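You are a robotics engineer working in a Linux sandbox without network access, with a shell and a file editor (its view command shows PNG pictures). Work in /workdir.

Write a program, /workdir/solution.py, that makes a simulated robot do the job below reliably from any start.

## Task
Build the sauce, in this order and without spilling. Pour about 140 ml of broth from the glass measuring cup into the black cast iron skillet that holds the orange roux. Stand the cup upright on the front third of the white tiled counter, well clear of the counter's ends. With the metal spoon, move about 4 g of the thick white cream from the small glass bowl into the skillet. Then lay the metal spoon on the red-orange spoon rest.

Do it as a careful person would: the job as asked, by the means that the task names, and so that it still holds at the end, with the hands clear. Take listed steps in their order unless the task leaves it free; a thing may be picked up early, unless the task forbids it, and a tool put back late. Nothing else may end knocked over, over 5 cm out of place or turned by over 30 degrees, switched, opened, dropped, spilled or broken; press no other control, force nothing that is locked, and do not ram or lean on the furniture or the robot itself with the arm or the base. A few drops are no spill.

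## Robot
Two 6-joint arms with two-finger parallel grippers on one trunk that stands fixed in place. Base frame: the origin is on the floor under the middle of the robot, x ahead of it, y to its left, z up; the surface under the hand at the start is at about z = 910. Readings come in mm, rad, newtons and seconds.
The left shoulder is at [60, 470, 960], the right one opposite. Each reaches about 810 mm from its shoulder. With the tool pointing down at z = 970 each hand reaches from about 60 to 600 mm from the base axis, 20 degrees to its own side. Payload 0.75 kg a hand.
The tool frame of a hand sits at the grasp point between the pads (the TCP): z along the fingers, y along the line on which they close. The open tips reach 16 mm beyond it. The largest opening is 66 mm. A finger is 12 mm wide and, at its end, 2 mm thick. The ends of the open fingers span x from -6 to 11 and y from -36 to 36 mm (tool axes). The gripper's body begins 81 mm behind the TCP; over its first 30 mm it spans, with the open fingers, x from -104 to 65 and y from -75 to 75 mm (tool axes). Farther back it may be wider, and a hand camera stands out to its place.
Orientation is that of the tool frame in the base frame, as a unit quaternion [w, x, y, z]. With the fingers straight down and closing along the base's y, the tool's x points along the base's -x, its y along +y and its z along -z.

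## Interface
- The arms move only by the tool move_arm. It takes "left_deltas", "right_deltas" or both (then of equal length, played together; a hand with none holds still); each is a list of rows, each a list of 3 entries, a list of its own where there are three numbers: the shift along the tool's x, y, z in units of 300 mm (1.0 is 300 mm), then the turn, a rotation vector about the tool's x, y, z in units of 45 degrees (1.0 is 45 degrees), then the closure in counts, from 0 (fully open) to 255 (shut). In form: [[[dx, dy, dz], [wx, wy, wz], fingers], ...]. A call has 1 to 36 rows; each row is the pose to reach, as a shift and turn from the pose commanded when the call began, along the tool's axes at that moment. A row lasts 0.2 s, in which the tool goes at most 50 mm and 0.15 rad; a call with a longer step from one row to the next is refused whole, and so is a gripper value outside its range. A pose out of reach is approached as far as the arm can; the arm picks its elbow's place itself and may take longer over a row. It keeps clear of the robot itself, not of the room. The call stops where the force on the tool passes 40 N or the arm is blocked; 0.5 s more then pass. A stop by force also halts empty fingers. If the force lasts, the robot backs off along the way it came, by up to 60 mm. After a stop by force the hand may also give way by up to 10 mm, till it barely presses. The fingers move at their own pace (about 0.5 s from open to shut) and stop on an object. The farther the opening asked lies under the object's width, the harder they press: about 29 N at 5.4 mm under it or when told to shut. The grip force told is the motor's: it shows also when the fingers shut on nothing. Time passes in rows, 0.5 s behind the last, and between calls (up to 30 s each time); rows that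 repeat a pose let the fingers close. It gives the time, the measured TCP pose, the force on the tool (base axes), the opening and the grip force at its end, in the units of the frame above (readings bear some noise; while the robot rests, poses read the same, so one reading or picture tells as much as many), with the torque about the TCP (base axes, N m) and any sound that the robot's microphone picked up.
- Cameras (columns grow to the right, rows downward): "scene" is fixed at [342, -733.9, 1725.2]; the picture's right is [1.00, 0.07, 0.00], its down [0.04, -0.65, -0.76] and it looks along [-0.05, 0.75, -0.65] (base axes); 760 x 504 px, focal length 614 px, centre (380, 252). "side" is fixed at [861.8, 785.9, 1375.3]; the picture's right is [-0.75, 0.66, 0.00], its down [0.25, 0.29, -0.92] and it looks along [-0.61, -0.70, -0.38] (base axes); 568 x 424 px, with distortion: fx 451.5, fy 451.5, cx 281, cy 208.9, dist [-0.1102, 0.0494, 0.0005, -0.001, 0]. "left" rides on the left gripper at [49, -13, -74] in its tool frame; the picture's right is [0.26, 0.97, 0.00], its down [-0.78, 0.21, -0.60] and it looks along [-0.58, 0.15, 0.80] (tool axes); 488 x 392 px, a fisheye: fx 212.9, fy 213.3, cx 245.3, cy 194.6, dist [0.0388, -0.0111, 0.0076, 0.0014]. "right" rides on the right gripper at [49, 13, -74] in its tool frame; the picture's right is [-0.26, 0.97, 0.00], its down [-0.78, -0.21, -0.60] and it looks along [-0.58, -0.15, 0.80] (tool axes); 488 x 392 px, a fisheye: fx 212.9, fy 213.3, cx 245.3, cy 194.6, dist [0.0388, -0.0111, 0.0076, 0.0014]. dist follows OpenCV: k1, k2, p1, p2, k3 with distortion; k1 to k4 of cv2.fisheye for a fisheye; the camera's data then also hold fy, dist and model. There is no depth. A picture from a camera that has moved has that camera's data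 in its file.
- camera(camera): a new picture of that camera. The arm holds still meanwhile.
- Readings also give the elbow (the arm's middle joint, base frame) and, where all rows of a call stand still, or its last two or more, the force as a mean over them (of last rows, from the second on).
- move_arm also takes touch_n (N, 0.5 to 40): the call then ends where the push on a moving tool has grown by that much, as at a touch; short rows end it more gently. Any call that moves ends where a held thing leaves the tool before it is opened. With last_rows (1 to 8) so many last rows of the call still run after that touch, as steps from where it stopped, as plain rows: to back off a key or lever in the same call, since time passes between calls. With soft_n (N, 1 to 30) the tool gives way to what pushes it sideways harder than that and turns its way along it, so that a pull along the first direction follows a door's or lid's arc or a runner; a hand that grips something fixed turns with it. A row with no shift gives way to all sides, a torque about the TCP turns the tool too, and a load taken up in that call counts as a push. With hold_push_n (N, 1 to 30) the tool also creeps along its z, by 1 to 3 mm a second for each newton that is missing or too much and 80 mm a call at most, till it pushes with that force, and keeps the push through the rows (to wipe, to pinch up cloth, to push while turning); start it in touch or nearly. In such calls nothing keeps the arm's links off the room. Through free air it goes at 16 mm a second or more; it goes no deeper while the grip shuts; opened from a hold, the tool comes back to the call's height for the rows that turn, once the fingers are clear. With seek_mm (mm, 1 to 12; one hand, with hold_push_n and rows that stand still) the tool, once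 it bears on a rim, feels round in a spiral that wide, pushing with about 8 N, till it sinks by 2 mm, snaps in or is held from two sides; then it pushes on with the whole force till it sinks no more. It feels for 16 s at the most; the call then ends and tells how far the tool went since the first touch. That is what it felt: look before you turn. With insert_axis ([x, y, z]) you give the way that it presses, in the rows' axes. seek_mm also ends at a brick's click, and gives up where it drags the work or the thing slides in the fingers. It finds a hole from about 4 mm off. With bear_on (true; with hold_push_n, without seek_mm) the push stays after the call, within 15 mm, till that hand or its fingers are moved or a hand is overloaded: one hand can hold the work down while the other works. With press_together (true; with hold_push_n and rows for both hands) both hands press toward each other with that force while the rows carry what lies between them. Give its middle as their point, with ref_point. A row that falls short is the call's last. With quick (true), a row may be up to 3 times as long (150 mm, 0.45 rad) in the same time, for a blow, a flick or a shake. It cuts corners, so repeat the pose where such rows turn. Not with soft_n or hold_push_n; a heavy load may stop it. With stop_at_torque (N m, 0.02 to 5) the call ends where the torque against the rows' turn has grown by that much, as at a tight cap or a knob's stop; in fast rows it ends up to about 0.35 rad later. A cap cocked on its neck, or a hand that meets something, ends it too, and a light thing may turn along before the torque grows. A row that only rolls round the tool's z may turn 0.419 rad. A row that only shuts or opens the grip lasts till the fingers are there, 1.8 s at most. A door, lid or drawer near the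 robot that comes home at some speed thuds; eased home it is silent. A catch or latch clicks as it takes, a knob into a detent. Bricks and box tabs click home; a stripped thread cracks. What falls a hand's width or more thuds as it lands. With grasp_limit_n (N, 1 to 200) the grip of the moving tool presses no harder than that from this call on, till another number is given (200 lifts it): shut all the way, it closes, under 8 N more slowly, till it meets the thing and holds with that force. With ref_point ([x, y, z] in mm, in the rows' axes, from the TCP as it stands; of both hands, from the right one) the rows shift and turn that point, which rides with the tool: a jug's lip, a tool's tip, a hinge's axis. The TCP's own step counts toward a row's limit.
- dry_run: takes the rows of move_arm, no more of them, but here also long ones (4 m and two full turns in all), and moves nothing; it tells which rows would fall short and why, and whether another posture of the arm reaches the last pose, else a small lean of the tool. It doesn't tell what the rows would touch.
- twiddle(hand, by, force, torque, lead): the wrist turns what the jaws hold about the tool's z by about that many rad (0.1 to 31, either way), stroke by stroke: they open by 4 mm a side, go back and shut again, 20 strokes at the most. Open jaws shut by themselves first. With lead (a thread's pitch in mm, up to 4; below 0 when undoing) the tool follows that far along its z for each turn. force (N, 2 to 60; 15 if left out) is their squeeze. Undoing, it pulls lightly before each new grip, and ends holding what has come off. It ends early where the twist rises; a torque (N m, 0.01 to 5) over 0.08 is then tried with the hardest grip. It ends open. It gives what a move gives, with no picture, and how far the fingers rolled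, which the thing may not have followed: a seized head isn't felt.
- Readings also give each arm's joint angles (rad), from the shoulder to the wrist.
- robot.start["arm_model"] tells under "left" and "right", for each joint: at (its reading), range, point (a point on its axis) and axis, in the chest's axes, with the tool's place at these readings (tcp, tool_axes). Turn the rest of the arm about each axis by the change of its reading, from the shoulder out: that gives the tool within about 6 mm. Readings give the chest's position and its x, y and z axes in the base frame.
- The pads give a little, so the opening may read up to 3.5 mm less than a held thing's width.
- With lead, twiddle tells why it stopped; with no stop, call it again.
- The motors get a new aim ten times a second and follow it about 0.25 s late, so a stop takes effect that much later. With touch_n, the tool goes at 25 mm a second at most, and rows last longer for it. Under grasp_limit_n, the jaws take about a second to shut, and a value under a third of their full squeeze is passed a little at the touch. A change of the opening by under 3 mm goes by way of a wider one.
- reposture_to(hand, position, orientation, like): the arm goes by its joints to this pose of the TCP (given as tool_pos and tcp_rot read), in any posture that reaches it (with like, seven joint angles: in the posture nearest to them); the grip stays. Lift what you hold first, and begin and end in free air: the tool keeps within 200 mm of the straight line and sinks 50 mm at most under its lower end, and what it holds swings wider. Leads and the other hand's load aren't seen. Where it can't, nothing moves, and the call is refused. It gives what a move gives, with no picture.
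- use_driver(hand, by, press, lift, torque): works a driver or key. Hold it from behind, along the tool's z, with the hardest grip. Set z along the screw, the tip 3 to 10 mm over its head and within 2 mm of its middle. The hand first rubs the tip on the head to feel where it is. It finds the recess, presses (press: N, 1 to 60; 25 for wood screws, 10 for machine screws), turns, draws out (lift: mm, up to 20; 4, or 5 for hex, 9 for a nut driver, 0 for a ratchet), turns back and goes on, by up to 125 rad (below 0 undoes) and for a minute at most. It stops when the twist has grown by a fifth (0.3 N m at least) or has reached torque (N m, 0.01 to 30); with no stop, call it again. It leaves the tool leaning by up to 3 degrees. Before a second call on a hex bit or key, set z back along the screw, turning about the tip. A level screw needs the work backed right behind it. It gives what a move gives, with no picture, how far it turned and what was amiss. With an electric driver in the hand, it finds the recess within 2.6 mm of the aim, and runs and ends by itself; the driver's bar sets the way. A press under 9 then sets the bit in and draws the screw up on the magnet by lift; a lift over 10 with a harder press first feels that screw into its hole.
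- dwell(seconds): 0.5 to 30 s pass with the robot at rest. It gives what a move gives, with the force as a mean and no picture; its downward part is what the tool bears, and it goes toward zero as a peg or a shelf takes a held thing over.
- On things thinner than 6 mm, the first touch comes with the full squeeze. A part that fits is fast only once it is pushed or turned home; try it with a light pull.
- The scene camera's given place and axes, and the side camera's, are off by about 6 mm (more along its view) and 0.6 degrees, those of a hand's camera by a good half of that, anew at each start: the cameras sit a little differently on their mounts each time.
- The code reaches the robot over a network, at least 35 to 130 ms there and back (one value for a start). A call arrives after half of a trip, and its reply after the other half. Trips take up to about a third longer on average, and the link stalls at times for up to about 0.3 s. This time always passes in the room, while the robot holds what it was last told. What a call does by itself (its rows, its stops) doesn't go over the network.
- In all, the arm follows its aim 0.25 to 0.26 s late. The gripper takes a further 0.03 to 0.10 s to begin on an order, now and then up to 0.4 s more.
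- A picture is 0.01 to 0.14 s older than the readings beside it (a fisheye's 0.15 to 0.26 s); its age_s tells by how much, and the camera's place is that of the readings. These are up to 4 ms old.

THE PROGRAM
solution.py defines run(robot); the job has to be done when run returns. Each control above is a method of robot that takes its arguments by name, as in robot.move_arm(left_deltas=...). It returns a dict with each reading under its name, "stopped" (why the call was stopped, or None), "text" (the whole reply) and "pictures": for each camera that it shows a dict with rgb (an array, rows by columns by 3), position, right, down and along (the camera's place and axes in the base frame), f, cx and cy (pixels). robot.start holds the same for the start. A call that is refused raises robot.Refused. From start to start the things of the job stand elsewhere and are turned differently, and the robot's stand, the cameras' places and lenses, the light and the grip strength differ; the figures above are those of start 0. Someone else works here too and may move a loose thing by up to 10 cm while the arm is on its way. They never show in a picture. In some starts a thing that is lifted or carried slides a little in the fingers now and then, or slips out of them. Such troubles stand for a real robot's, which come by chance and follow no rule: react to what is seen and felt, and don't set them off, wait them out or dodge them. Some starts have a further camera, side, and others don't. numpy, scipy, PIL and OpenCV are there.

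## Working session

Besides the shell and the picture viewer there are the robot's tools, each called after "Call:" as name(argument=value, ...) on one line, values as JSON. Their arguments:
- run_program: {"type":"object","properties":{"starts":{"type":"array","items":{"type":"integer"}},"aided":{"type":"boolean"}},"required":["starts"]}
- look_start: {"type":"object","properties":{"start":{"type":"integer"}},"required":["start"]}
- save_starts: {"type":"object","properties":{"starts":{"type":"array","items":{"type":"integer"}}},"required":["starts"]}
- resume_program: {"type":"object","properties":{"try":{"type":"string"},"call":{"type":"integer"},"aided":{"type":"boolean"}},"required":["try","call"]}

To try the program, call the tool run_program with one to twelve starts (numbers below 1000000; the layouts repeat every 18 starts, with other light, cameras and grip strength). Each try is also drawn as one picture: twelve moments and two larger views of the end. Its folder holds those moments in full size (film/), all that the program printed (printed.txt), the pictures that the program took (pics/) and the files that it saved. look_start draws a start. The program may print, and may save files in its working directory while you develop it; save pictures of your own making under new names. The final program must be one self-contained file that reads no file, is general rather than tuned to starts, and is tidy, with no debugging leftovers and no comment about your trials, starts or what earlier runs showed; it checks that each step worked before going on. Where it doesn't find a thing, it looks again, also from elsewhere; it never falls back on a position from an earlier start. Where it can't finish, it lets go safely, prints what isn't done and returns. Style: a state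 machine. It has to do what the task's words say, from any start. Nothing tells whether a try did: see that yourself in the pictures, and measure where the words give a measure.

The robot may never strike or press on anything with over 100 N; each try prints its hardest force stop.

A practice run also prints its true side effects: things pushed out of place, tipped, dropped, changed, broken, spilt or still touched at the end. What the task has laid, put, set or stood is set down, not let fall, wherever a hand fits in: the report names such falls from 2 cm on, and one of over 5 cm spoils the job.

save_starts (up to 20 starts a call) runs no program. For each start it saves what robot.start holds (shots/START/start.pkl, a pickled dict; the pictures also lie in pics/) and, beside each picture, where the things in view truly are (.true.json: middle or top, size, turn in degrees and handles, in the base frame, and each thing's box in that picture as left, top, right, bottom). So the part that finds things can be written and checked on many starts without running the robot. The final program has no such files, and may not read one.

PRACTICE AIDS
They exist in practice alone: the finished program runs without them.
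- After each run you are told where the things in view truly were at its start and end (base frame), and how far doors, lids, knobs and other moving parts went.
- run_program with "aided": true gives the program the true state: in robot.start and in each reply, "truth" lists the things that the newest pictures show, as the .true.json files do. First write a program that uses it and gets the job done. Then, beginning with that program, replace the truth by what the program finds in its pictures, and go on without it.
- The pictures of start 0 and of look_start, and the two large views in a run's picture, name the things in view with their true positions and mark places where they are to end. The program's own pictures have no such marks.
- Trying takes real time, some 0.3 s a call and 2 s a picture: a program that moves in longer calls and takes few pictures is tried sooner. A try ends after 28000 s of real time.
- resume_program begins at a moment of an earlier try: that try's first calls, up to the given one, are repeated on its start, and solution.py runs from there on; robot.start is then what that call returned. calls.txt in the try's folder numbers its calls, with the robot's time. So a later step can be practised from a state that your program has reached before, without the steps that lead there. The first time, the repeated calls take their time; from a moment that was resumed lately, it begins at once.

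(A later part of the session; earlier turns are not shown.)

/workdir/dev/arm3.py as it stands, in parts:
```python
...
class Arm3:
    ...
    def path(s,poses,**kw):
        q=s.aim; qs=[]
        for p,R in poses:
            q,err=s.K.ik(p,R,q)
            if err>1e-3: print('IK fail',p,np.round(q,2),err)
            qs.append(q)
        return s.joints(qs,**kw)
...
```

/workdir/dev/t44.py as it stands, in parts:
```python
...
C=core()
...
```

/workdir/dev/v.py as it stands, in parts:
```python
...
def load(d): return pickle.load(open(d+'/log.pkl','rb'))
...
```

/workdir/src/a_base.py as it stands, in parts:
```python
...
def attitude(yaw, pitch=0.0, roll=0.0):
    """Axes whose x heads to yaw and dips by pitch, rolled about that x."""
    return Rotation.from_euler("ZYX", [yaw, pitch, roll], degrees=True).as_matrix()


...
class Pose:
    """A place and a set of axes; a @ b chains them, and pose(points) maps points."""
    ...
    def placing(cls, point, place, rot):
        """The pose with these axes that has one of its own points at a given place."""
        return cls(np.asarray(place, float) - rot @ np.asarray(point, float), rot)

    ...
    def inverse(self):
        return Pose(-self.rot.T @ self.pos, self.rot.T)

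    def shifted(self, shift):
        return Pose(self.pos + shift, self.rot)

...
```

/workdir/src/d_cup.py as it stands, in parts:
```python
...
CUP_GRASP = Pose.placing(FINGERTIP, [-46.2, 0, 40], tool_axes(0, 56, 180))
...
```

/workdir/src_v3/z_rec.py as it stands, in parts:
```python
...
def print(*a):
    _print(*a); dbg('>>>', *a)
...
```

```bash
cd /workdir/dev; cat t44.py | head -40; cat > t62.py <<'EOF'
import sys,pickle,numpy as np,glob
sys.path.insert(0,'/workdir'); import solution as C
np.set_printoptions(suppress=True,precision=1,linewidth=200)
out=[]
for d in sys.argv[1:]:
    L=pickle.load(open(f'/workdir/runs/{d}/log.pkl','rb')); print('==',d); ref=None
    for e in L:
        if e['kind']!='camera' or e.get('side')!='right' or not(1.5<e['width']<10): continue
        t=e['truth']['measuring cup']; R=C.attitude(t['yaw']+180,t['tilt'])
        cup=C.Pose.placing([-17,0,49],t['centre'],R)
        tool=C.Pose(e['pos'],e['rot'])@C.Pose(*e['mount']).inverse()
        if ref is None: ref=(tool@C.CUP_GRASP.inverse()).pos-cup.pos
        h=tool.inverse()@cup.shifted(ref)
        print(e['n'],e['tag'][:22].ljust(22),e['width'],'tilt',t['tilt'],'tip',h.inverse()(C.FINGERTIP),'rel',round((C.CUP_GRASP@h).pitch,1),'bar',(C.CUP_GRASP@h)(C.CUP_BAR)-C.CUP_BAR)
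EOF
python t62.py 046_start3 046_start204 046_start12 046_start5 046_start16 046_start20 039_start27 040_start14
```

```text
from v import *
C=core()
for d in runs(sys.argv[1]):
    for v in views(C,d,'r:.*watch_cup'):
        if 'let_go' in v.e['tag']: continue
        j=v.e['job']; hold=C.Pose(*j['cup_hold']); level=j['level']; tilt=(v.tool@hold).pitch
        ls=3 if tilt>38 else 2 if 'put_cup' in v.e['tag'] else .5
        a=C.measure_held_cup(v,hold,level,ls,C.CUP_BAR,[0.5,0.3,0.6,1.2,0.7,0.3]); b=C.measure_held_cup(v,hold,level,ls,[-50,0,50],[1.5,.5,4,2,7,.5])
        true=v.truth['measuring cup']['tilt']
        if abs(true-abs(tilt))>2.2 or b.merit>a.merit+4 or a.support<.42:
            print(v.e['run'],v.name[:22].ljust(22),'true',true,'w',v.e['width'],f'prior {tilt:.1f} L{level:.1f}',*[f"| {(v.tool@h.hold).pitch:5.1f} L{h.level:.1f} s{h.support:.2f} m{h.merit:.0f}" for h in(a,b)],flush=True)
== 046_start3
39 take_cup               4.8 tilt 0 tip [-46.3  -0.3  39.9] rel 0.1 bar [0.1 0.4 0.1]
42 take_cup.watch_cup     4.8 tilt 0 tip [-46.5  -0.6  40.5] rel 0.5 bar [ 0.5  0.6 -0.4]
47 pour.watch_cup         4.8 tilt 30 tip [-47.   -2.5  45. ] rel 9.7 bar [ 4.9  2.6 -2.4]
50 pour.watch_cup         4.8 tilt 41 tip [-47.8  -2.3  45.1] rel 9.8 bar [ 5.7  2.  -2.5]
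53 pour.watch_cup         4.8 tilt 44 tip [-47.   -2.6  44.8] rel 9.9 bar [ 5.1  2.6 -2. ]
56 pour.watch_cup         4.8 tilt 46 tip [-47.9  -2.3  45.2] rel 9.6 bar [ 5.7  2.2 -2.6]
59 pour.watch_cup         4.8 tilt 47 tip [-47.5  -2.4  45.7] rel 9.9 bar [ 5.4  2.3 -3. ]
63 stand_cup.watch_cup    5.1 tilt 6 tip [-46.5  -0.3  47.1] rel 18.7 bar [ 7.9  0.3 -2.3]
== 046_start204
39 take_cup               4.4 tilt 0 tip [-46.1  -0.7  40.1] rel -0.2 bar [-0.2  1.1 -0.2]
42 take_cup.watch_cup     4.4 tilt 1 tip [-46.3  -0.6  41. ] rel 1.1 bar [ 0.7  0.7 -0.6]
47 pour.watch_cup         4.6 tilt 26 tip [-47.5  -1.3  43.7] rel 5.4 bar [ 3.7  1.5 -2.1]
51 pour.watch_cup         4.6 tilt 42 tip [-47.6  -1.4  43.6] rel 5.7 bar [ 3.9  1.3 -2. ]
54 pour.watch_cup         4.6 tilt 45 tip [-47.6  -0.8  43.4] rel 5.8 bar [ 4.   0.8 -1.7]
57 pour.watch_cup         4.6 tilt 47 tip [-47.5  -1.4  43.7] rel 6.1 bar [ 4.   1.4 -1.9]
60 pour.watch_cup         4.6 tilt 47 tip [-47.2  -1.6  44. ] rel 5.7 bar [ 3.5  1.6 -2.3]
64 stand_cup.watch_cup    4.8 tilt 3 tip [-46.6  -1.6  45.6] rel 10.8 bar [ 5.   2.  -2.6]
== 046_start12
40 take_cup               4.6 tilt 0 tip [-46.    0.6  40.2] rel -0.3 bar [-0.3 -0.9 -0.3]
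43 take_cup.watch_cup     4.6 tilt 0 tip [-46.2   0.8  41.1] rel 0.3 bar [ 0.1 -1.  -1. ]
50 pour.watch_cup         5.0 tilt 32 tip [-45.6  -0.1  48.5] rel 11.1 bar [ 3.5  0.1 -5.1]
53 pour.watch_cup         5.0 tilt 42 tip [-45.2   0.1  48.6] rel 11.7 bar [ 3.3  0.2 -5. ]
56 pour.watch_cup         5.0 tilt 45 tip [-45.3   0.   49. ] rel 12.0 bar [ 3.5  0.5 -5.4]
59 pour.watch_cup         5.0 tilt 46 tip [-45.4   0.5  48. ] rel 12.2 bar [ 3.9 -0.2 -4.3]
62 pour.watch_cup         5.0 tilt 47 tip [-45.2   0.4  49.1] rel 12.1 bar [ 3.4 -0.2 -5.3]
66 stand_cup.watch_cup    5.0 tilt 2 tip [-45.5  -0.3  45.6] rel 15.9 bar [ 6.2  0.2 -1.1]
== 046_start5
39 take_cup               4.6 tilt 0 tip [-46.3   0.   39.8] rel 0.2 bar [ 0.2 -0.   0.2]
42 take_cup.watch_cup     4.6 tilt 0 tip [-46.2   0.1  41.1] rel 0.7 bar [ 0.4  0.1 -0.8]
49 pour.watch_cup         5.1 tilt 39 tip [-44.9  -1.8  51.7] rel 20.8 bar [ 5.8  1.9 -5.7]
53 pour.watch_cup         4.8 tilt 68 tip [-44.6  -1.8  55.9] rel 26.6 bar [ 6.   1.5 -8. ]
56 pour.watch_cup         4.8 tilt 67 tip [-45.2  -1.2  54.5] rel 23.7 bar [ 6.   1.3 -7.7]
59 pour.watch_cup         4.8 tilt 66 tip [-44.5  -1.4  53.4] rel 21.3 bar [ 4.9  1.6 -7. ]
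63 stand_cup.watch_cup    4.6 tilt 8 tip [-45.8   0.2  46.3] rel 11.7 bar [ 4.4 -0.2 -2.9]
== 046_start16
40 take_cup               4.3 tilt 0 tip [-46.3  -0.1  39.9] rel 0.1 bar [0.2 0.2 0.2]
43 take_cup.watch_cup     4.3 tilt 2 tip [-46.5  -0.6  40.1] rel 2.2 bar [1.4 0.4 0.6]
48 pour.watch_cup         4.3 tilt 23 tip [-45.7  -1.2  41.6] rel 2.0 bar [ 0.5  1.8 -1. ]
54 pour.watch_cup         5.8 tilt 78 tip [-47.3   0.3  60.6] rel 34.6 bar [  8.4  -0.8 -11.9]
57 pour.watch_cup         5.8 tilt 81 tip [-47.1  -1.   59.6] rel 35.0 bar [  9.    1.2 -10.8]
60 pour.watch_cup         5.8 tilt 81 tip [-46.9  -1.1  60.5] rel 34.8 bar [  8.1   1.6 -11.6]
== 046_start20
39 take_cup               4.4 tilt 0 tip [-45.9   0.1  40.3] rel -0.4 bar [-0.5 -0.1 -0.5]
42 take_cup.watch_cup     4.4 tilt 1 tip [-45.8   0.9  41.3] rel 0.9 bar [ 0.  -0.8 -1. ]
47 pour.watch_cup         4.4 tilt 23 tip [-44.6   0.3  42.7] rel 2.0 bar [-0.7 -0.  -2. ]
51 pour.watch_cup         4.4 tilt 46 tip [-45.2   0.9  42.4] rel 1.8 bar [-0.2 -0.4 -1.8]
54 pour.watch_cup         4.4 tilt 48 tip [-44.7   1.   42.7] rel 1.7 bar [-0.7 -0.6 -2.1]
57 pour.watch_cup         4.4 tilt 48 tip [-44.8   0.6  42.6] rel 1.1 bar [-0.9 -0.2 -2.2]
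61 stand_cup.watch_cup    4.2 tilt 0 tip [-45.6   0.2  41.5] rel 1.2 bar [-0.1 -0.5 -1.1]
== 039_start27
41 take_cup               4.4 tilt 0 tip [-46.    0.9  40.2] rel -0.3 bar [-0.4 -1.3 -0.4]
43 take_cup.watch_cup     4.4 tilt 3 tip [-46.    1.1  41.2] rel 0.6 bar [ 0.1 -1.5 -1. ]
48 pour.watch_cup         4.8 tilt 27 tip [-49.2   2.4  43. ] rel 5.8 bar [ 5.6 -2.5 -1.5]
52 let_go.put_cup_down.wa 4.8 tilt 10 tip [-46.5   1.4  44.1] rel 10.7 bar [ 5.   2.1 -1.2]
56 let_go.put_cup_down.wa 4.4 tilt 8 tip [-43.7   1.5  33.6] rel 17.9 bar [ 9.  -0.8 11.2]
== 040_start14
39 take_cup               4.4 tilt 0 tip [-46.1  -0.9  40.1] rel -0.1 bar [-0.1  1.3 -0.1]
41 take_cup.watch_cup     4.4 tilt 4 tip [-45.5  -0.2  40.8] rel 1.0 bar [-0.3  0.3 -0.5]
46 pour.watch_cup         4.6 tilt 26 tip [-45.6  -0.9  42.4] rel 4.6 bar [ 1.5  0.9 -0.9]
49 pour.watch_cup         4.6 tilt 43 tip [-45.3  -0.3  43.5] rel 4.0 bar [ 0.9  0.8 -2.2]
51 pour.watch_cup         4.6 tilt 45 tip [-45.9   0.1  43.8] rel 4.0 bar [ 1.4  0.5 -2.5]
53 pour.watch_cup         4.6 tilt 47 tip [-46.2  -1.2  43.2] rel 4.7 bar [ 2.2  1.6 -1.7]
55 pour.watch_cup         4.6 tilt 47 tip [-46.2  -0.8  43.4] rel 4.4 bar [ 2.   1.2 -2.1]
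60 stand_cup.put_cup_down 4.6 tilt 3 tip [-45.5  -1.9  39.6] rel 10.5 bar [4.8 2.  3.5]
```

```bash
cd /workdir; ls; ls src dev; wc -l src/*.py; cat build.sh
```

```text
build.sh
dev
pics
runs
shots
solution.py
src
src_v1
src_v2
src_v3
start0
dev:
__pycache__
arm3.py
cal.py
crop.py
cup.png
cupm.py
cupm2.py
cupm3.py
d.sh
des.py
drops.pkl
ed.py
fake.py
fake2.py
fing.py
lib.py
list.py
m1.png
m2.png
manh.py
mont.py
multi.py
pics.py
rect.py
scenes0.png
scenes1.png
scenes2.png
snap.py
snaps
sp.py
t1.py
t10.py
t11.py
t12.py
t13.py
t14.py
t15.py
t16.py
t17.py
t18.py
t19.py
t2.py
t20.py
t21.py
t22.py
t23.py
t24.py
t25.py
t26.py
t27.py
t28.py
t29.py
t3.py
t30.py
t31.py
t32.py
t33.py
t34.py
t35.py
t36.py
t37.py
t38.py
t39.py
t4.py
t40.py
t41.py
t42.py
t43.py
t44.py
t45.py
t46.py
t47.py
t5.py
t50.py
t51.py
t52.py
t53.py
t54.py
t55.py
t56.py
t57.py
t6.py
t60.py
t61.py
t62.py
t7.py
t8.py
t9.py
v.py

src:
a_base.py
b_arm.py
c_fit.py
d_cup.py
e_find.py
f_spoon.py
g_job.py
x1.py
x10.py
x2.py
x3.py
x4.py
x5.py
x6.py
x7.py
x8.py
x9.py
z_rec.py
z_res.py
  173 src/a_base.py
  308 src/b_arm.py
  148 src/c_fit.py
  134 src/d_cup.py
  133 src/e_find.py
   61 src/f_spoon.py
  602 src/g_job.py
   69 src/x1.py
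   26 src/x10.py
   40 src/x2.py
   36 src/x3.py
   19 src/x4.py
   17 src/x5.py
   26 src/x6.py
   34 src/x7.py
   20 src/x8.py
   10 src/x9.py
   80 src/z_rec.py
   20 src/z_res.py
 1956 total
#!/bin/sh
cd /workdir/src
if [ $# -eq 0 ]; then
  cat a_base.py c_fit.py e_find.py b_arm.py d_cup.py f_spoon.py g_job.py | grep -v '^ *dbg(' > ../solution.py
else
  cat a_base.py c_fit.py e_find.py b_arm.py d_cup.py f_spoon.py g_job.py "$@" > ../solution.py
fi
```

```bash
cd /workdir; cat src/d_cup.py
```

```text
# ---------------------------------------------------------------- the skillet, the cup and its broth
# The cup's frame stands on the middle of its foot, with x toward the spout. The fingers pinch the
# handle's bar, and the cup's wall leans on their tips. The cup is carried and tipped close over the
# counter, so that it has not far to fall if it slips. Its toe is the edge of the foot under the spout.

PAN_RIM = (127.0, 51.0)
RIM_GAP = 8.0
CARRY_HEIGHT = 14.0
CUP_RIM = (47.8, 96.8)
CUP_BEAD = (46.5, 92.5, 2.3)
CUP_LIP = np.array([56.0, 0.0, 96.0])
CUP_TOE = np.array([37.5, 0.0, 0.0])
CUP_BRIM = (46.0, 96.5)
CUP_BAR = np.array([-65.0, 0.0, 68.0])
CUP_TAPER = 0.108
HELD_SURE = 0.4
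CUP_BODY = np.vstack([circle(52, 97, 24), circle(40, 0, 24), CUP_LIP])
CUP_SPOUT = [(41.4, 23.9, 96.8), (46.5, 17, 96.8), (53, 9.3, 96.5), (57, 4, 96), (58, 0, 96)]
CUP_HANDLE = [(-52, 6, 82), (-69, 6, 76), (-72, 3, 72), (-72, 0, 72)]
CUP_GRASP = Pose.placing(FINGERTIP, [-46.2, 0, 40], tool_axes(0, 56, 180))
CUP_FROM_ABOVE = Shape("measuring cup", [
    Outline(circle(*CUP_RIM, 60, (30, 330)), brightness, 1, 0.08),
    Outline(mirrored(CUP_SPOUT, 3), brightness, 1, 0.08),
    Outline(mirrored(CUP_HANDLE, 3)[::-1], brightness, 1, 0.05)], turns=True)


class HeldCup(NamedTuple):
    merit: float
    support: float
    hold: Pose
    level: float


def pan_shape(broth):
    """The skillet with so much broth on its roux."""
    return Shape("skillet", [Outline(circle(105.3 + broth / 70, 13.8 + broth / 45), glow, -1, 0.08, 1.0),
                             Outline(circle(*PAN_RIM), brightness, 1, 0.08)])


def cup_radius(level):
    return 33.5 + CUP_TAPER * level


def cup_volume(level):
    return np.pi * (cup_radius(level) ** 3 - cup_radius(8) ** 3) / (3000 * CUP_TAPER)


def cup_level(volume):
    return ((volume * 3000 * CUP_TAPER / np.pi + cup_radius(8) ** 3) ** (1 / 3) - cup_radius(0)) / CUP_TAPER


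def level_kept(tilt):
    """The level at which the broth stops running when the cup is tipped toward its spout."""
    return CUP_BRIM[1] - CUP_BRIM[0] * np.tan(np.radians(tilt))


def tilt_keeping(level):
    return float(np.degrees(np.arctan2(CUP_BRIM[1] - level, CUP_BRIM[0])))


def cup_shape(level):
    return Shape("measuring cup", [Outline(circle(cup_radius(level), level), yellowness, -1, 0.15, 4.0),
                                   Outline(circle(*CUP_RIM), brightness, 1, 0.08)])


def broth_edge(view, state):
    """The edge of the broth, as far as it is seen through the cup's mouth.

    state(values) gives the cup's pose, the level, and the two slopes of the sloshing surface.
    """
    def ring(values):
        cup, level, slosh = state(values)
        spokes, up = circle(1, 0, 90), np.r_[slosh, 1] @ cup.rot
        drop = spokes @ up / up[2]
        radius = cup_radius(level) / (1 + CUP_TAPER * drop)
        return cup(spokes * radius[:, None] + np.outer(level - radius * drop, UP))

    def shown(values):
        back = state(values)[0].inverse()
        points, eye = back(ring(values)), back(view.pose.pos)
        mouth = points + (eye - points) * ((CUP_RIM[1] - points[:, 2]) / (eye[2] - points[:, 2]))[:, None]
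        return np.linalg.norm(mouth[:, :2], axis=1) < 43

    return Edge(view, warmth(view), ring, -1, 0.1, shown)


def bead_edge(view, state):
    """The inner outline of the rim's near side, which is dark against the broth."""
    middle = circle(*CUP_BEAD[:2], 50, (115, 245))
    along = np.cross(UP, middle)

    def outline(values):
        cup = state(values)[0]
        return cup(middle + CUP_BEAD[2] * unit(np.cross(cup.inverse()(view.pose.pos) - middle, along)))

    return Edge(view, brightness(view), outline, -1, 0.1)


def measure_standing_cup(view, guess, level):
    """The cup's pose and the broth's level, from a view straight above it."""
    def state(values):
        return guess.shifted(values[:3]), values[3], [0, 0]

    rim = Edge(view, brightness(view), lambda values: state(values)[0](circle(*CUP_RIM)), 1, 0.08)
    fit = Fit([rim, broth_edge(view, state)], [0, 0, 0, level], [3, 3, 2, 8])
    if min(fit.support) < SURE or min(fit.seen) < 0.6:
        raise Trouble("the cup does not stand under the camera")
    middle = state(fit.values)[0].pos
    sighting = CUP_FROM_ABOVE.fit(view, CUP_FROM_ABOVE.match(view, middle, 2, range(0, 360, 2)))
    if sighting.sureness < SURE:
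        raise Trouble("the cup's spout and handle are not seen")
    return Pose(middle, sighting.pose.rot), float(fit.values[3])


def measure_held_cup(view, hold, level, level_spread, pivot, spread):
    """The cup's pose in the hand and the broth's level, if the cup may have slid so far and turned about a pivot."""
    def held(values):
        return hold @ Pose.about(pivot, attitude(*values[3:6]), values[:3])

    def state(values):
        return view.tool @ held(values), values[6], values[7:]

    fit = Fit([broth_edge(view, state), bead_edge(view, state)], [0, 0, 0, 0, 0, 0, level, 0, 0],
              [*spread, level_spread, 0.015, 0.015])
    return HeldCup(fit.merit(fit.values), float(np.sqrt(np.prod(fit.support))), held(fit.values), float(fit.values[6]))


def track_held_cup(view, hold, level, level_spread):
    """The held cup as a view shows it; a far slide is believed only if it fits clearly better than a small one."""
    near = measure_held_cup(view, hold, level, level_spread, CUP_BAR, [0.5, 0.3, 0.6, 1.2, 0.7, 0.3])
    far = measure_held_cup(view, hold, level, level_spread, [-50, 0, 50], [1.5, 0.5, 4, 2, 7, 0.5])
    return far if far.merit > near.merit + 6 and far.support > HELD_SURE else near
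```

```bash
cd /workdir; cat src/g_job.py | sed -n 1,330p
```

```text
# ---------------------------------------------------------------- the job

SURVEY = [((370, 420, 1150), -10, 86, 0), ((350, 260, 1150), 20, 45, 50), ((350, 140, 1150), -30, 84, -20),
          ((350, 130, 1150), -100, 48, -120), ((400, 290, 1150), -30, 42, -160), ((360, 330, 1150), -20, 90, -100)]
SURVEY_SHIFTS = [(0, 0, 0), (-40, 70, 10), (10, -25, -20)]
TRIES = 5


class Job:
    """The state machine: each state does one step, checks it, and returns the next state."""

    def __init__(self, robot):
        self.robot = robot
        self.right, self.left = Arm(robot, "right"), Arm(robot, "left")
        self.cup = self.pan = self.left_pan = self.spoon = self.bowl = self.rest = self.cup_place = None
        self.cup_hold = self.spoon_hold = self.first_level = self.dip_z = None
        self.level, self.load, self.cream = 70.0, 0.0, 0.0
        self.undone = ["the broth is not poured", "the cup is not stood at the front of the counter",
                       "the cream is not in the skillet", "the spoon is not on its rest"]

    def run(self):
        state, visits, failures = self.find_spoon, Counter(), Counter()
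        while state is not None:
            visits[state.__name__] += 1
            try:
                if visits[state.__name__] > 3 * TRIES:
                    raise Trouble("the job makes no headway")
                state = state()
            except (Trouble, self.robot.Refused) as trouble:
                print(f"{state.__name__}: {trouble}")
                failures[state.__name__] += 1
                resume = self.let_go()
                tries = 2 if state in (self.find_cup, self.find_spoon) else TRIES
                state = resume if failures[state.__name__] < tries else None
        print("Not done: " + "; ".join(self.undone) + "." if self.undone else "The sauce is built.")

    def let_go(self):
        """Puts down what a hand holds, clears the hand, and tells from which state the job can go on."""
        if self.cup_done() or self.spoon is None:
            arm, put_down, resume = self.left, self.put_spoon_back, self.find_spoon
        else:
            arm, put_down, resume = self.right, self.put_cup_down, self.check_cup if self.cup_hold else self.find_cup
        for _ in range(3):
            try:
                put_down()
                return resume
            except (Trouble, self.robot.Refused) as trouble:
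                print(f"while letting go: {trouble}")
        self.cup_hold = self.spoon_hold = None
        arm.set_grip(AJAR)
        with suppress(Trouble):
            self.rise(arm)
        return resume

    # ------------------------------------------------------------ looking and moving

    def park(self, arm):
        arm.swing(Pose([280, arm.chain.shoulder[1], 1160], tool_axes(0, 90)))

    def rise(self, arm):
        if arm.goal().pos[2] < COUNTER_Z + 120:
            arm.go(arm.goal() @ Pose([0, 0, -60]))
        arm.grip = OPEN
        arm.lift(220)

    def survey(self, arm, *shapes):
        """Views of the counter on the arm's side, and the things in them; if one is missing, from elsewhere."""
        side = np.sign(arm.chain.shoulder[1])
        self.park(self.left if arm is self.right else self.right)
        for shift in SURVEY_SHIFTS:
            views = []
            for place, yaw, pitch, roll in SURVEY:
                arm.swing(Pose(np.add(place, shift) * [1, side, 1], tool_axes(side * yaw, pitch, side * roll)))
                views.append(arm.look())
            try:
                if not arm.calibrated:
                    arm.calibrate(views)
                return views, *(self.find(shape, views) for shape in shapes)
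            except Trouble as trouble:
                print(f"survey: {trouble}")
        raise Trouble(f"looking again on the {arm.side} has not helped")

    @staticmethod
    def find(shape, views, guess=None, enough=0.6):
        best = max((shape.sight(view, guess, enough) for view in views), key=lambda sighting: sighting.sureness)
        if best.sureness < SURE:
            raise Trouble(f"the {shape.name} is not seen")
        return best.pose

    @staticmethod
    def hover(arm, place, short, height, pitch):
        """Brings the camera, uppermost on the hand, to a height over a place or so far short of it."""
        yaw = bearing(place - arm.chain.shoulder)
        eye = place - short * heading(yaw) + height * UP
        arm.swing(Pose.placing(arm.mount.pos, eye, tool_axes(yaw + np.copysign(20, arm.aim[5]), pitch, 180)), 0.7)

    @staticmethod
    def within_wrist_range(arm, poses_at, side=0):
        """The least turn from the ideal heading at which the wrist reaches some poses, if possible on a given side."""
        for swerve, side in [(swerve, each) for each in (side, 0) for swerve in sorted(range(-16, 17), key=abs)]:
            solutions = [arm.solve(pose, 0.07) for pose in poses_at(swerve)]
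            rolls = [angles[5] for angles in solutions if angles is not None]
            if len(rolls) == len(solutions) and np.ptp(rolls) < 2 and side * rolls[0] >= 0:
                return swerve
        raise Trouble(f"it is out of the {arm.side} arm's reach")

    # ------------------------------------------------------------ the broth

    def poured(self):
        return cup_volume(self.first_level or self.level) - cup_volume(self.level)

    def broth_missing(self):
        return self.poured() < 0.88 * BROTH_ML

    def cup_done(self):
        return len(self.undone) <= 2

    def find_cup(self):
        views, self.pan, self.cup = self.survey(self.right, pan_shape(self.poured()), cup_shape(self.level))
        if self.cup_place is None:
            self.cup_place = place_for_cup(views, self.cup, self.pan)
        return self.check_pan

    def check_pan(self):
        """Looks at the skillet with both hands; the left one stays, to watch it while the cup hides it."""
        self.hover(self.right, self.pan.pos, 120, 270, 50)
        self.hover(self.left, self.pan.pos, 150, 290, 48)
        self.pan = self.find(pan_shape(self.poured()), [self.right.look()], self.pan)
        self.left_pan = self.find(pan_shape(self.poured()), [self.left.look()], self.pan)
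        dbg('pan', self.pan.pos, self.left_pan.pos)
        return self.check_cup

    def check_cup(self):
        """Looks straight down on the standing cup, to see what is left to do with it."""
        for _ in range(3):
            self.hover(self.right, self.cup.pos, 0, 255, 72)
            view = self.right.look()
            self.cup = self.find(cup_shape(self.level), [view], self.cup)
            if apart(self.cup.pos, view.pose.pos) < 25:
                break
        self.cup, self.level = measure_standing_cup(view, self.cup, self.level)
        self.first_level = self.first_level or self.level
        dbg('standing', self.cup.pos, self.cup.yaw, self.level, self.poured())
        if self.broth_missing() or apart(self.cup.pos, self.cup_place) > 50:
            return self.take_cup
        print(f"{self.poured():.0f} ml of broth are poured, and the cup stands upright.")
        self.undone = self.undone[-2:]
        self.park(self.right)
        return self.take_spoon

    def take_cup(self):
        arm, shape = self.right, cup_shape(self.level)

        def grasp(swerve, back=0.0):
            return self.cup @ Pose.about(CUP_BAR, attitude(swerve)) @ CUP_GRASP @ Pose([0, 0, -back])

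        swerve = self.within_wrist_range(arm, lambda turned: [grasp(turned), grasp(turned, 100)], side=1)
        if abs(arm.solve(grasp(swerve, 100))[5] - arm.aim[5]) > 1:
            arm.swing(grasp(swerve, 100).shifted(100 * UP))
        for back, grip in ((100, OPEN), (50, AJAR)):
            arm.grip = grip
            arm.go(grasp(swerve, back))
            arm.settle(3)
            seen = shape.sight(arm.look(), self.cup, 0.4)
            dbg('before', seen.sureness, seen.pose.pos - self.cup.pos, swerve)
            if seen.sureness < 0.35 or apart(seen.pose.pos, self.cup.pos) > 12:
                self.cup = seen.pose if seen.sureness > SURE else self.cup
                self.rise(arm)
                return self.check_cup
            self.cup = Pose(seen.pose.pos, self.cup.rot)
        for push in (8, 13, 18):
            arm.go(grasp(swerve).shifted(push * heading(self.cup.yaw)), step=10, learn=False)
            arm.set_grip(SHUT, 5)
            if 2.5 < arm.width() <= 4.9:
                break
            arm.set_grip(AJAR)
        else:
            raise Trouble("the cup's handle does not come to lie behind the pads")
        hold = (Pose.about(CUP_BAR, attitude(swerve)) @ CUP_GRASP).inverse()
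        seen = measure_held_cup(arm.look(), hold, self.level, 0.2, CUP_BAR, [2, 1, 2, 3, 0.4, 0.3])
        dbg('held', seen.support, seen.hold.inverse()(FINGERTIP), seen.level)
        self.cup_hold = seen.hold if seen.support > HELD_SURE else hold
        held = arm.pose() @ self.cup_hold
        self.cup = Pose(held.pos, attitude(held.yaw))
        arm.expect_new_load()
        self.carry_cup(self.cup, CARRY_HEIGHT + 12, step=10)
        self.carry_cup(self.cup, CARRY_HEIGHT)
        self.watch_cup()
        if abs((CUP_GRASP @ self.cup_hold).pitch) > 8:
            raise Trouble("the cup hangs askew in the fingers")
        return self.pour if self.broth_missing() and arm.aim[5] > 0 else self.stand_cup

    def carry_cup(self, over, height, step=15, **options):
        """Brings the cup to a height over a pose; its toe goes there in a straight line."""
        goal = over.shifted(height * UP) @ self.cup_hold.inverse()
        self.right.go(goal, about=self.cup_hold(CUP_TOE), step=step, **options)

    def feel_cup(self):
        if not 1.5 < self.right.width() < 6.2:
            raise Trouble("the cup's handle has slipped from behind the pads")

    def watch_cup(self, level_spread=0.5):
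        """Looks at the held cup, notes how far it has slid, and gives the broth's level."""
        self.feel_cup()
        view = self.right.look()
        seen = track_held_cup(view, self.cup_hold, self.level, level_spread)
        dbg('watch', seen.support, self.right.width(), seen.hold.inverse()(FINGERTIP), (view.tool @ seen.hold).pitch, (CUP_GRASP @ seen.hold).pitch, self.level, seen.level)
        if seen.support < HELD_SURE:
            return self.level
        self.cup_hold = seen.hold
        return seen.level

    def watch_pan(self):
        """Tells whether the skillet has been moved since the left hand last saw it, and takes note."""
        view = self.left.look().without((self.right.pose() @ self.cup_hold)(CUP_BODY))
        seen = self.find(pan_shape(self.poured()), [view], self.left_pan)
        shift = (seen.pos - self.left_pan.pos) * [1, 1, 0]
        dbg('pan shift', shift)
        if np.linalg.norm(shift) < 5:
            return False
        self.pan, self.left_pan = self.pan.shifted(shift), seen
        return True

    def cup_tilt(self):
        return (self.right.goal() @ self.cup_hold).pitch

    def pouring(self, tilt):
        """The cup's pose at a tilt, on its own side of the skillet, with its wall just clear of the skillet's rim."""
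        yaw, slope = bearing(self.pan.pos - self.cup.pos), np.radians(tilt) + CUP_TAPER
        height = CARRY_HEIGHT + 0.23 * tilt
        away = PAN_RIM[0] + (PAN_RIM[1] - height) * np.tan(slope) + RIM_GAP / np.cos(slope)
        toe = np.r_[self.pan.pos[:2], self.cup.pos[2] + height] - away * heading(yaw)
        return Pose.placing(CUP_TOE, toe, attitude(yaw, tilt))

    def bring_cup_to_pan(self):
        self.watch_pan()
        for _ in range(3):
            self.carry_cup(self.pouring(0), 0)
            self.feel_cup()
            if not self.watch_pan():
                return
        raise Trouble("the skillet does not stay where it was seen")

    def tip_cup(self, tilt, rate):
        """Tips the cup to a tilt, at about so many degrees a second, in stages of two seconds at most."""
        start = self.cup_tilt()
        stages = int(abs(tilt - start) / rate / 2) + 1
        for stage in range(stages):
            shares = (stage + ease(int(abs(tilt - start) / rate * 5 / stages) + 2)) / stages
            last = stage == stages - 1
            self.right.trace([self.pouring(start + (tilt - start) * t) @ self.cup_hold.inverse() for t in shares],
                             hold=int(last), learn=last)
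            self.feel_cup()

    def pour(self):
        """Pours most of the broth at once and the rest in small steps, reading the level after each."""
        self.bring_cup_to_pan()
        self.tip_cup(tilt_keeping(self.level) - 5, 12)
        self.watch_cup()
        tilt, pause = tilt_keeping(cup_level(cup_volume(self.level) - 0.85 * (BROTH_ML - self.poured()))), 4
        for _ in range(12):
            self.tip_cup(tilt, 6)
            self.right.hold_still(pause)
            reached = (self.right.pose() @ self.cup_hold).pitch
            self.level = min(self.level, level_kept(reached))
            self.level = self.watch_cup(3)
            missing = BROTH_ML - self.poured()
            dbg('tilted', tilt, reached, self.level, self.poured())
            if missing < 7:
                break
            tilt, pause = self.cup_tilt() + min(2.6, (missing - 4) / 13), 1
        self.tip_cup(0, 14)
        return self.stand_cup

    def stand_cup(self):
        """Carries the cup to its place, and heads it so that it could be taken again."""
        arm = self.right
        if apart(self.cup_place, self.pan.pos) < 200:
            self.cup_place[1] = self.pan.pos[1] - 200
        yaw = bearing(self.cup_place - arm.chain.shoulder) + (13 if arm.aim[5] > 0 else -8)
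        self.carry_cup(Pose(np.r_[self.cup_place[:2], self.cup.pos[2]], attitude(yaw)), CARRY_HEIGHT)
        self.level = self.watch_cup(2)
        self.put_cup_down()
        return self.check_cup

    def put_cup_down(self):
        """Rights the held cup about its toe, sets it on the counter there, and takes the hand off it."""
        arm = self.right
        if self.cup_hold is not None:
            held = arm.goal() @ self.cup_hold
            self.level = min(self.level, level_kept(held.pitch))
            self.cup = Pose.placing(CUP_TOE, np.r_[held(CUP_TOE)[:2], self.cup.pos[2]], attitude(held.yaw))
            for height in (8, -7) if arm.width() > 1.5 else ():
                with suppress(Trouble):
                    self.carry_cup(self.cup, height, step=10, learn=False)
            arm.expect_new_load()
        self.cup_hold = None
        if arm.grip == SHUT:
            arm.set_grip(AJAR)
            arm.go(arm.goal() @ Pose([0, 0, -50]), step=20)
        self.rise(arm)

    # ------------------------------------------------------------ the cream

    def cream_missing(self):
        return self.cream < 0.7 * CREAM_G

    def find_spoon(self):
        _, self.spoon, self.rest, self.bowl = self.survey(self.left, SPOON, REST, BOWL)
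        return self.take_spoon if self.cup_done() else self.find_cup

    def at_spoon(self, spoon, height, grasp=SPOON_GRASP):
        """The tool's pose for a spoon that lies so, or above it, turned as little as the wrist needs."""
        arm = self.left

        def poses_at(swerve):
            tool = spoon @ Pose.about(grasp(FINGERTIP), attitude(swerve)) @ grasp
            return [tool, arm.raised(tool, 130)]

        tool = poses_at(self.within_wrist_range(arm, poses_at))[0]
        return arm.raised(tool, height) if height > 0 else tool.shifted(height * UP)

    def move_left(self, goal, **options):
        """Goes straight where the wrist's range allows it, and else round by the joints, high up."""
        arm = self.left
        end = arm.solve(goal)
        if end is None or abs(end[5] - arm.aim[5]) > 0.8 or arm.goal().angle_to(goal) > 0.8:
            arm.lift(145)
```

```bash
cd /workdir; cat src/g_job.py | sed -n 330,610p
```

```text
            arm.lift(145)
            arm.swing(arm.raised(goal, COUNTER_Z + 145 - goal.pos[2]), 0.7)
        arm.go(goal, **options)

    def vessels(self):
        return [(self.bowl.pos, 58, 45), (self.left_pan.pos, 130, 52)]

    def room_for(self, spoon, grasp):
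        return clearance((spoon @ grasp)(NARROW_HAND), self.vessels())

    def lies_well(self, spoon, margin):
        """Whether the hand has the room and the reach to lift a spoon that lies so."""
        tools = (spoon @ Pose.about(SPOON_PINCH, attitude(swerve)) @ SPOON_GRASP for swerve in (0, 15))
        return (min(clearance(spoon(SPOON_BODY), self.vessels()), self.room_for(spoon, SPOON_GRASP)) > margin
                and any(self.left.solve(tool.shifted((30 + 2 * margin) * UP), 0.07) is not None for tool in tools))

    def choose_grasp(self):
        """The proper grasp if the spoon lies well; else one to pull it by that keeps off bowl and skillet."""
        if self.lies_well(self.spoon, 2):
            return SPOON_GRASP
        for grasp in sorted(SPOON_PULLS, key=lambda each: -min(6, self.room_for(self.spoon, each))):
            with suppress(Trouble):
                self.at_spoon(self.spoon, 0, grasp)
                if self.room_for(self.spoon, grasp) > -4:
                    return grasp
        raise Trouble("the hand cannot get at the spoon")

    def look_at_spoon(self, height, grasp):
        """Looks at the lying spoon from a height; tells whether it still lies where it did."""
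        arm = self.left
        arm.grip = OPEN if height > 100 else NARROW
        self.move_left(self.at_spoon(self.spoon, height, grasp))
        arm.settle(4 if height > 20 else 1.5)
        view = arm.look()
        if height > 100:
            with suppress(Trouble):
                self.bowl = self.find(BOWL, [view], self.bowl, 0.4)
        seen = SPOON.sight(view, standing(self.spoon.pos, self.spoon.yaw) if height > 100 else self.spoon)
        dbg('lying', height, seen.sureness, seen.pose.pos, seen.pose.yaw, self.bowl.pos, self.room_for(seen.pose, grasp), ([SPOON_GRASP] + SPOON_PULLS).index(grasp))
        if seen.sureness < SURE:
            if height > 100:
                raise Trouble("the spoon is not seen")
            return False
        before, self.spoon = self.spoon, seen.pose
        return apart(before.pos, self.spoon.pos) < (20 if height > 100 else 8) and before.angle_to(self.spoon) < 0.2

    def take_spoon(self):
        """Comes down on the spoon in stages, and begins again from above if it has been moved."""
        for _ in range(5):
            self.left.lift(130)
            if not self.look_at_spoon(130, self.choose_grasp()):
                continue
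            grasp = self.choose_grasp()
            if all(self.look_at_spoon(height, grasp) for height in ([45, 16] if grasp is SPOON_GRASP else [45])):
                return self.pinch_spoon if grasp is SPOON_GRASP else self.pull_spoon_clear(grasp)
        raise Trouble("the spoon does not stay where it was seen")

    def pull_spoon_clear(self, grasp):
        """Draws the spoon over the counter to the nearest place where it can be taken properly."""
        arm, front = self.left, self.cup_place[0] - CUP_SETBACK
        tool, radial = self.at_spoon(self.spoon, 0, grasp), self.spoon.pos - arm.chain.shoulder
        rest = [(self.rest([x, 0, 0]), radius, 20) for x, radius in REST_DRUMS]
        for shift in sorted(grid(range(-90, 91, 10), range(-90, 91, 10), [0]), key=np.linalg.norm):
            pull = Pose.about(self.spoon.pos, attitude(bearing(radial + shift) - bearing(radial)), shift)
            spoon = pull @ self.spoon
            if (spoon([[-35, 0, 0], SPOON_DISH])[:, 0].min() > front + 25 and clearance(spoon(SPOON_BODY), rest) > 3
                    and self.lies_well(spoon, 12) and arm.chain.inverse(pull @ tool, arm.aim, 0.02)[1]):
                break
        else:
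            raise Trouble("there is no room to take the spoon")
        dbg('pull', shift)
        arm.go(tool, step=10)
        arm.settle(1.5)
        arm.set_grip(SHUT, 4)
        arm.go((pull @ tool).shifted(3 * UP), step=10)
        arm.go(pull @ tool, learn=False)
        self.spoon = spoon
        self.put_spoon_back()
        return self.take_spoon

    def pinch_spoon(self):
        """Shuts the fingers on the spoon's neck, each time lower, until it lies behind the pads; then lifts it."""
        arm, height = self.left, 0.0
        for _ in range(6):
            arm.go(self.at_spoon(self.spoon, height), step=8)
            if not arm.settle(1.2):
                height += max(0.0, arm.pose().pos[2] - arm.goal().pos[2]) + 1
                continue
            arm.set_grip(SHUT, 4)
            if arm.width() < 3.8:
                break
            height += 2 if arm.width() > 7 else -1.6
            arm.set_grip(NARROW)
        else:
            raise Trouble("the spoon's neck does not come to lie behind the pads")
        self.spoon_hold = SPOON_GRASP.inverse()
        arm.go(arm.goal().shifted(18 * UP), step=12)
        self.watch_spoon(SPOON_SLIDE[1:])
        arm.lift(135)
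        return self.scoop if self.cream_missing() else self.lay_spoon

    def watch_spoon(self, spreads=SPOON_SLIDE):
        """Looks at the held spoon and notes how far it has slid; gives the view, and the view without the spoon."""
        if not 2.2 < self.left.width() < 4.3:
            raise Trouble("the spoon's neck is not behind the pads")
        view = self.left.look()
        for spread in spreads:
            hold, support = measure_held_spoon(view, self.spoon_hold, spread)
            if support > 0.65:
                break
        dbg('spoon', support, self.left.width(), (SPOON_GRASP @ hold)(SPOON_TIP), (SPOON_GRASP @ hold).pitch, np.degrees(turn_vector((SPOON_GRASP @ hold).rot))[0])
        if support < 0.45 or abs((SPOON_GRASP @ hold).pitch) > 10:
            raise Trouble("the spoon has turned in the fingers")
        self.spoon_hold = hold
        return view, view.without(*[(view.tool @ hold)(outline.points) for outline in SPOON.outlines])

    def spooning(self, point, place, yaw, tilt, roll=0.0):
        """The tool's pose with a point of the spoon at a place."""
        return Pose.placing(point, place, attitude(yaw, tilt, roll)) @ self.spoon_hold.inverse()

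    def spoon_heading(self, place):
        return bearing(place - self.left.chain.shoulder) + 34

    def in_bowl(self, ahead, height, tilt):
        """The tool's pose with the spoon's tip so far beyond the bowl's middle and so high over the cream."""
        yaw = self.spoon_heading(self.bowl.pos)
        return self.spooning(SPOON_TIP, self.bowl.pos + ahead * heading(yaw) + (CREAM_Z + height) * UP, yaw, tilt)

    def over(self, place, tilt, roll=0.0):
        """The tool's pose with the spoon's head well over a place on the counter."""
        return self.spooning(SPOON_DISH, place + 115 * UP, self.spoon_heading(place) - 0.5 * roll, tilt, roll)

    def watch_bowl(self):
        """Brings the spoon's tip close over the cream, and makes sure of the bowl's place on the way."""
        for _ in range(3):
            if self.dip_z is None:
                self.move_left(self.over(self.bowl.pos + 75 * heading(self.spoon_heading(self.bowl.pos) + 90), 8))
                self.bowl = self.find(BOWL, [self.watch_spoon()[1]], self.bowl, 0.4)
                self.left.go(self.in_bowl(26, 58, 18), about=self.spoon_hold(SPOON_TIP), hold=0, learn=False)
            self.left.go(self.in_bowl(26, 16, 30), about=self.spoon_hold(SPOON_TIP))
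            seen = BOWL.fit(self.watch_spoon()[1], self.bowl)
            dbg('bowl', seen.support, seen.pose.pos - self.bowl.pos)
            if seen.support > 0.35:
                self.bowl = seen.pose
                self.dip_z = self.dip_z or self.bowl.pos[2] + CREAM_Z - DIP_DEPTH
                return
            self.dip_z = None
        raise Trouble("the bowl does not stay where it was seen")

    def dip(self):
        """Dips the spoon, raises its tip to dip_z, and brings it out briskly, as the cream slides off a slow one."""
        arm, depth = self.left, float(np.clip(self.bowl.pos[2] + CREAM_Z - self.dip_z, 3, 15))
        arm.trace([self.in_bowl(26 + 3 * t, 16 - (19 + depth) * t, 30) for t in [*ease(5), 1, 1]]
                  + [self.in_bowl(29, 3 * t - 3 - depth, 30) for t in ease(3)], hold=3, learn=False)
        dbg('dipped', self.dip_z, (arm.pose() @ self.spoon_hold)(SPOON_TIP)[2], self.bowl.pos[2] + CREAM_Z)
        arm.trace([self.in_bowl(30, 45 - depth, 22), self.in_bowl(32, 55, 3), self.in_bowl(33, 68, -8),
                   self.in_bowl(33, 76, -14)], hold=7, learn=False, quick=True)

    def weigh_cream(self):
        self.load = cream_on_spoon(self.watch_spoon()[0], self.spoon_hold)
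        dbg('load', self.load)
        return self.load

    def scoop(self):
        """Dips the spoon, deeper or less deep, until it bears the cream that is missing, and lets that settle in it."""
        wanted, self.dip_z = CREAM_G - self.cream, None
        for attempt in range(8):
            self.watch_bowl()
            self.dip()
            if abs(self.weigh_cream() - wanted) < 0.55 + 0.08 * attempt:
                self.carry_spoon(self.bowl.pos + 15 * UP, -28, hold=20)
                self.carry_spoon(self.bowl.pos, -8)
                if abs(self.weigh_cream() - wanted) < 0.75 + 0.08 * attempt:
                    return self.drop_cream
            self.dip_z += float(np.clip((self.load - wanted) / GRAMS_PER_MM, -2, 2))
        raise Trouble("the spoon does not take up the right amount of cream")

    def carry_spoon(self, place, tilt, roll=0.0, **options):
        self.left.go(self.over(place, tilt, roll), about=self.spoon_hold(SPOON_DISH), **{"swivel": 0.13, **options})

    def empty_spoon(self, place):
        """Rolls the spoon on its side over a place until the cream has dropped off."""
        for _ in range(3):
            self.carry_spoon(place, 0, 90, hold=16)
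            self.carry_spoon(place, -8, swivel=0.28, quick=True)
            if self.weigh_cream() < 0.5:
                return
        raise Trouble("the cream does not leave the spoon")

    def drop_place(self):
        """A place in the near half of the skillet that the spoon can be brought over."""
        inward = unit((self.left.chain.shoulder - self.left_pan.pos) * [1, 1, 0])
        places = [self.left_pan.pos + way * inward for way in (42, 52, 62, 72)]
        return next((at for at in places if self.left.solve(self.over(at, -8), 0.15) is not None), places[-1])

    def drop_cream(self):
        for _ in range(3):
            before, place = self.left_pan.pos, self.drop_place()
            self.carry_spoon(place, -8)
            view, around = self.watch_spoon()
            self.left_pan = self.find(pan_shape(self.poured()), [around], self.left_pan, 0.3)
            dbg('pan', self.left_pan.pos - before)
            if apart(before, self.left_pan.pos) < 20:
                break
        else:
            raise Trouble("the skillet does not stay where it was seen")
        self.load = (self.load + (cream_on_spoon(view, self.spoon_hold) or self.load)) / 2
        dbg('load', self.load)
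        self.cream += self.load
        self.empty_spoon(place)
        if self.cream_missing():
            return self.scoop
        print(f"{self.cream:.1f} g of cream are in the skillet.")
        self.undone = self.undone[-1:]
        return self.lay_spoon

    def laying_grasp(self):
        """The tool on the spoon, at its first slant: a spoon that has turned is turned back by what it is laid on."""
        return Pose.placing(FINGERTIP, self.spoon_hold.inverse()(FINGERTIP), SPOON_GRASP.rot)

    def lay_spoon(self):
        arm, heights = self.left, [130, 55]
        for _ in range(8):
            self.move_left(self.at_spoon(self.rest, heights[0], self.laying_grasp()))
            _, around = self.watch_spoon()
            before, self.rest = self.rest, self.find(REST, [around], self.rest, 0.3)
            if apart(before.pos, self.rest.pos) > 25 or before.angle_to(self.rest) > 0.2:
                arm.lift(140)
                heights = [130, 55]
            elif len(heights) > 1:
                heights.pop(0)
            else:
                break
        else:
            raise Trouble("the spoon rest does not stay where it was seen")
        self.spoon = self.rest.shifted(4 * UP)
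        self.put_spoon_back()
        return self.check_spoon

    def put_spoon_back(self):
        """Lays the held spoon at the pose of self.spoon, and takes the hand off it."""
        arm = self.left
        if self.spoon_hold is not None and arm.width() > 0.8:
            if self.load > 0.5:
                self.load = 0.0
                self.carry_spoon(self.bowl.pos, -8)
                self.empty_spoon(self.bowl.pos)
            grasp = self.laying_grasp()
            if apart(arm.goal().pos, self.spoon.pos) > 50:
                self.move_left(self.at_spoon(self.spoon, 130, grasp))
            arm.go(self.at_spoon(self.spoon, 22, grasp), step=15)
            with suppress(Trouble):
                arm.go(self.at_spoon(self.spoon, -1, grasp), step=8, learn=False)
        self.spoon_hold = None
        if arm.grip == SHUT:
            arm.set_grip(185)
        arm.lift(70, step=15)
        arm.grip = OPEN
        arm.lift(150)

    def check_spoon(self):
        view = self.left.look()
        self.rest = self.find(REST, [view], self.rest)
        place = self.rest @ Pose(SPOON_DISH)
        if apart(self.find(SPOON_ON_RED, [view], place).pos, place.pos) > 22:
            raise Trouble("the spoon does not lie on its rest")
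        self.undone = []
        with suppress(Trouble):
            self.park(self.left)


def run(robot):
    Job(robot).run()
```

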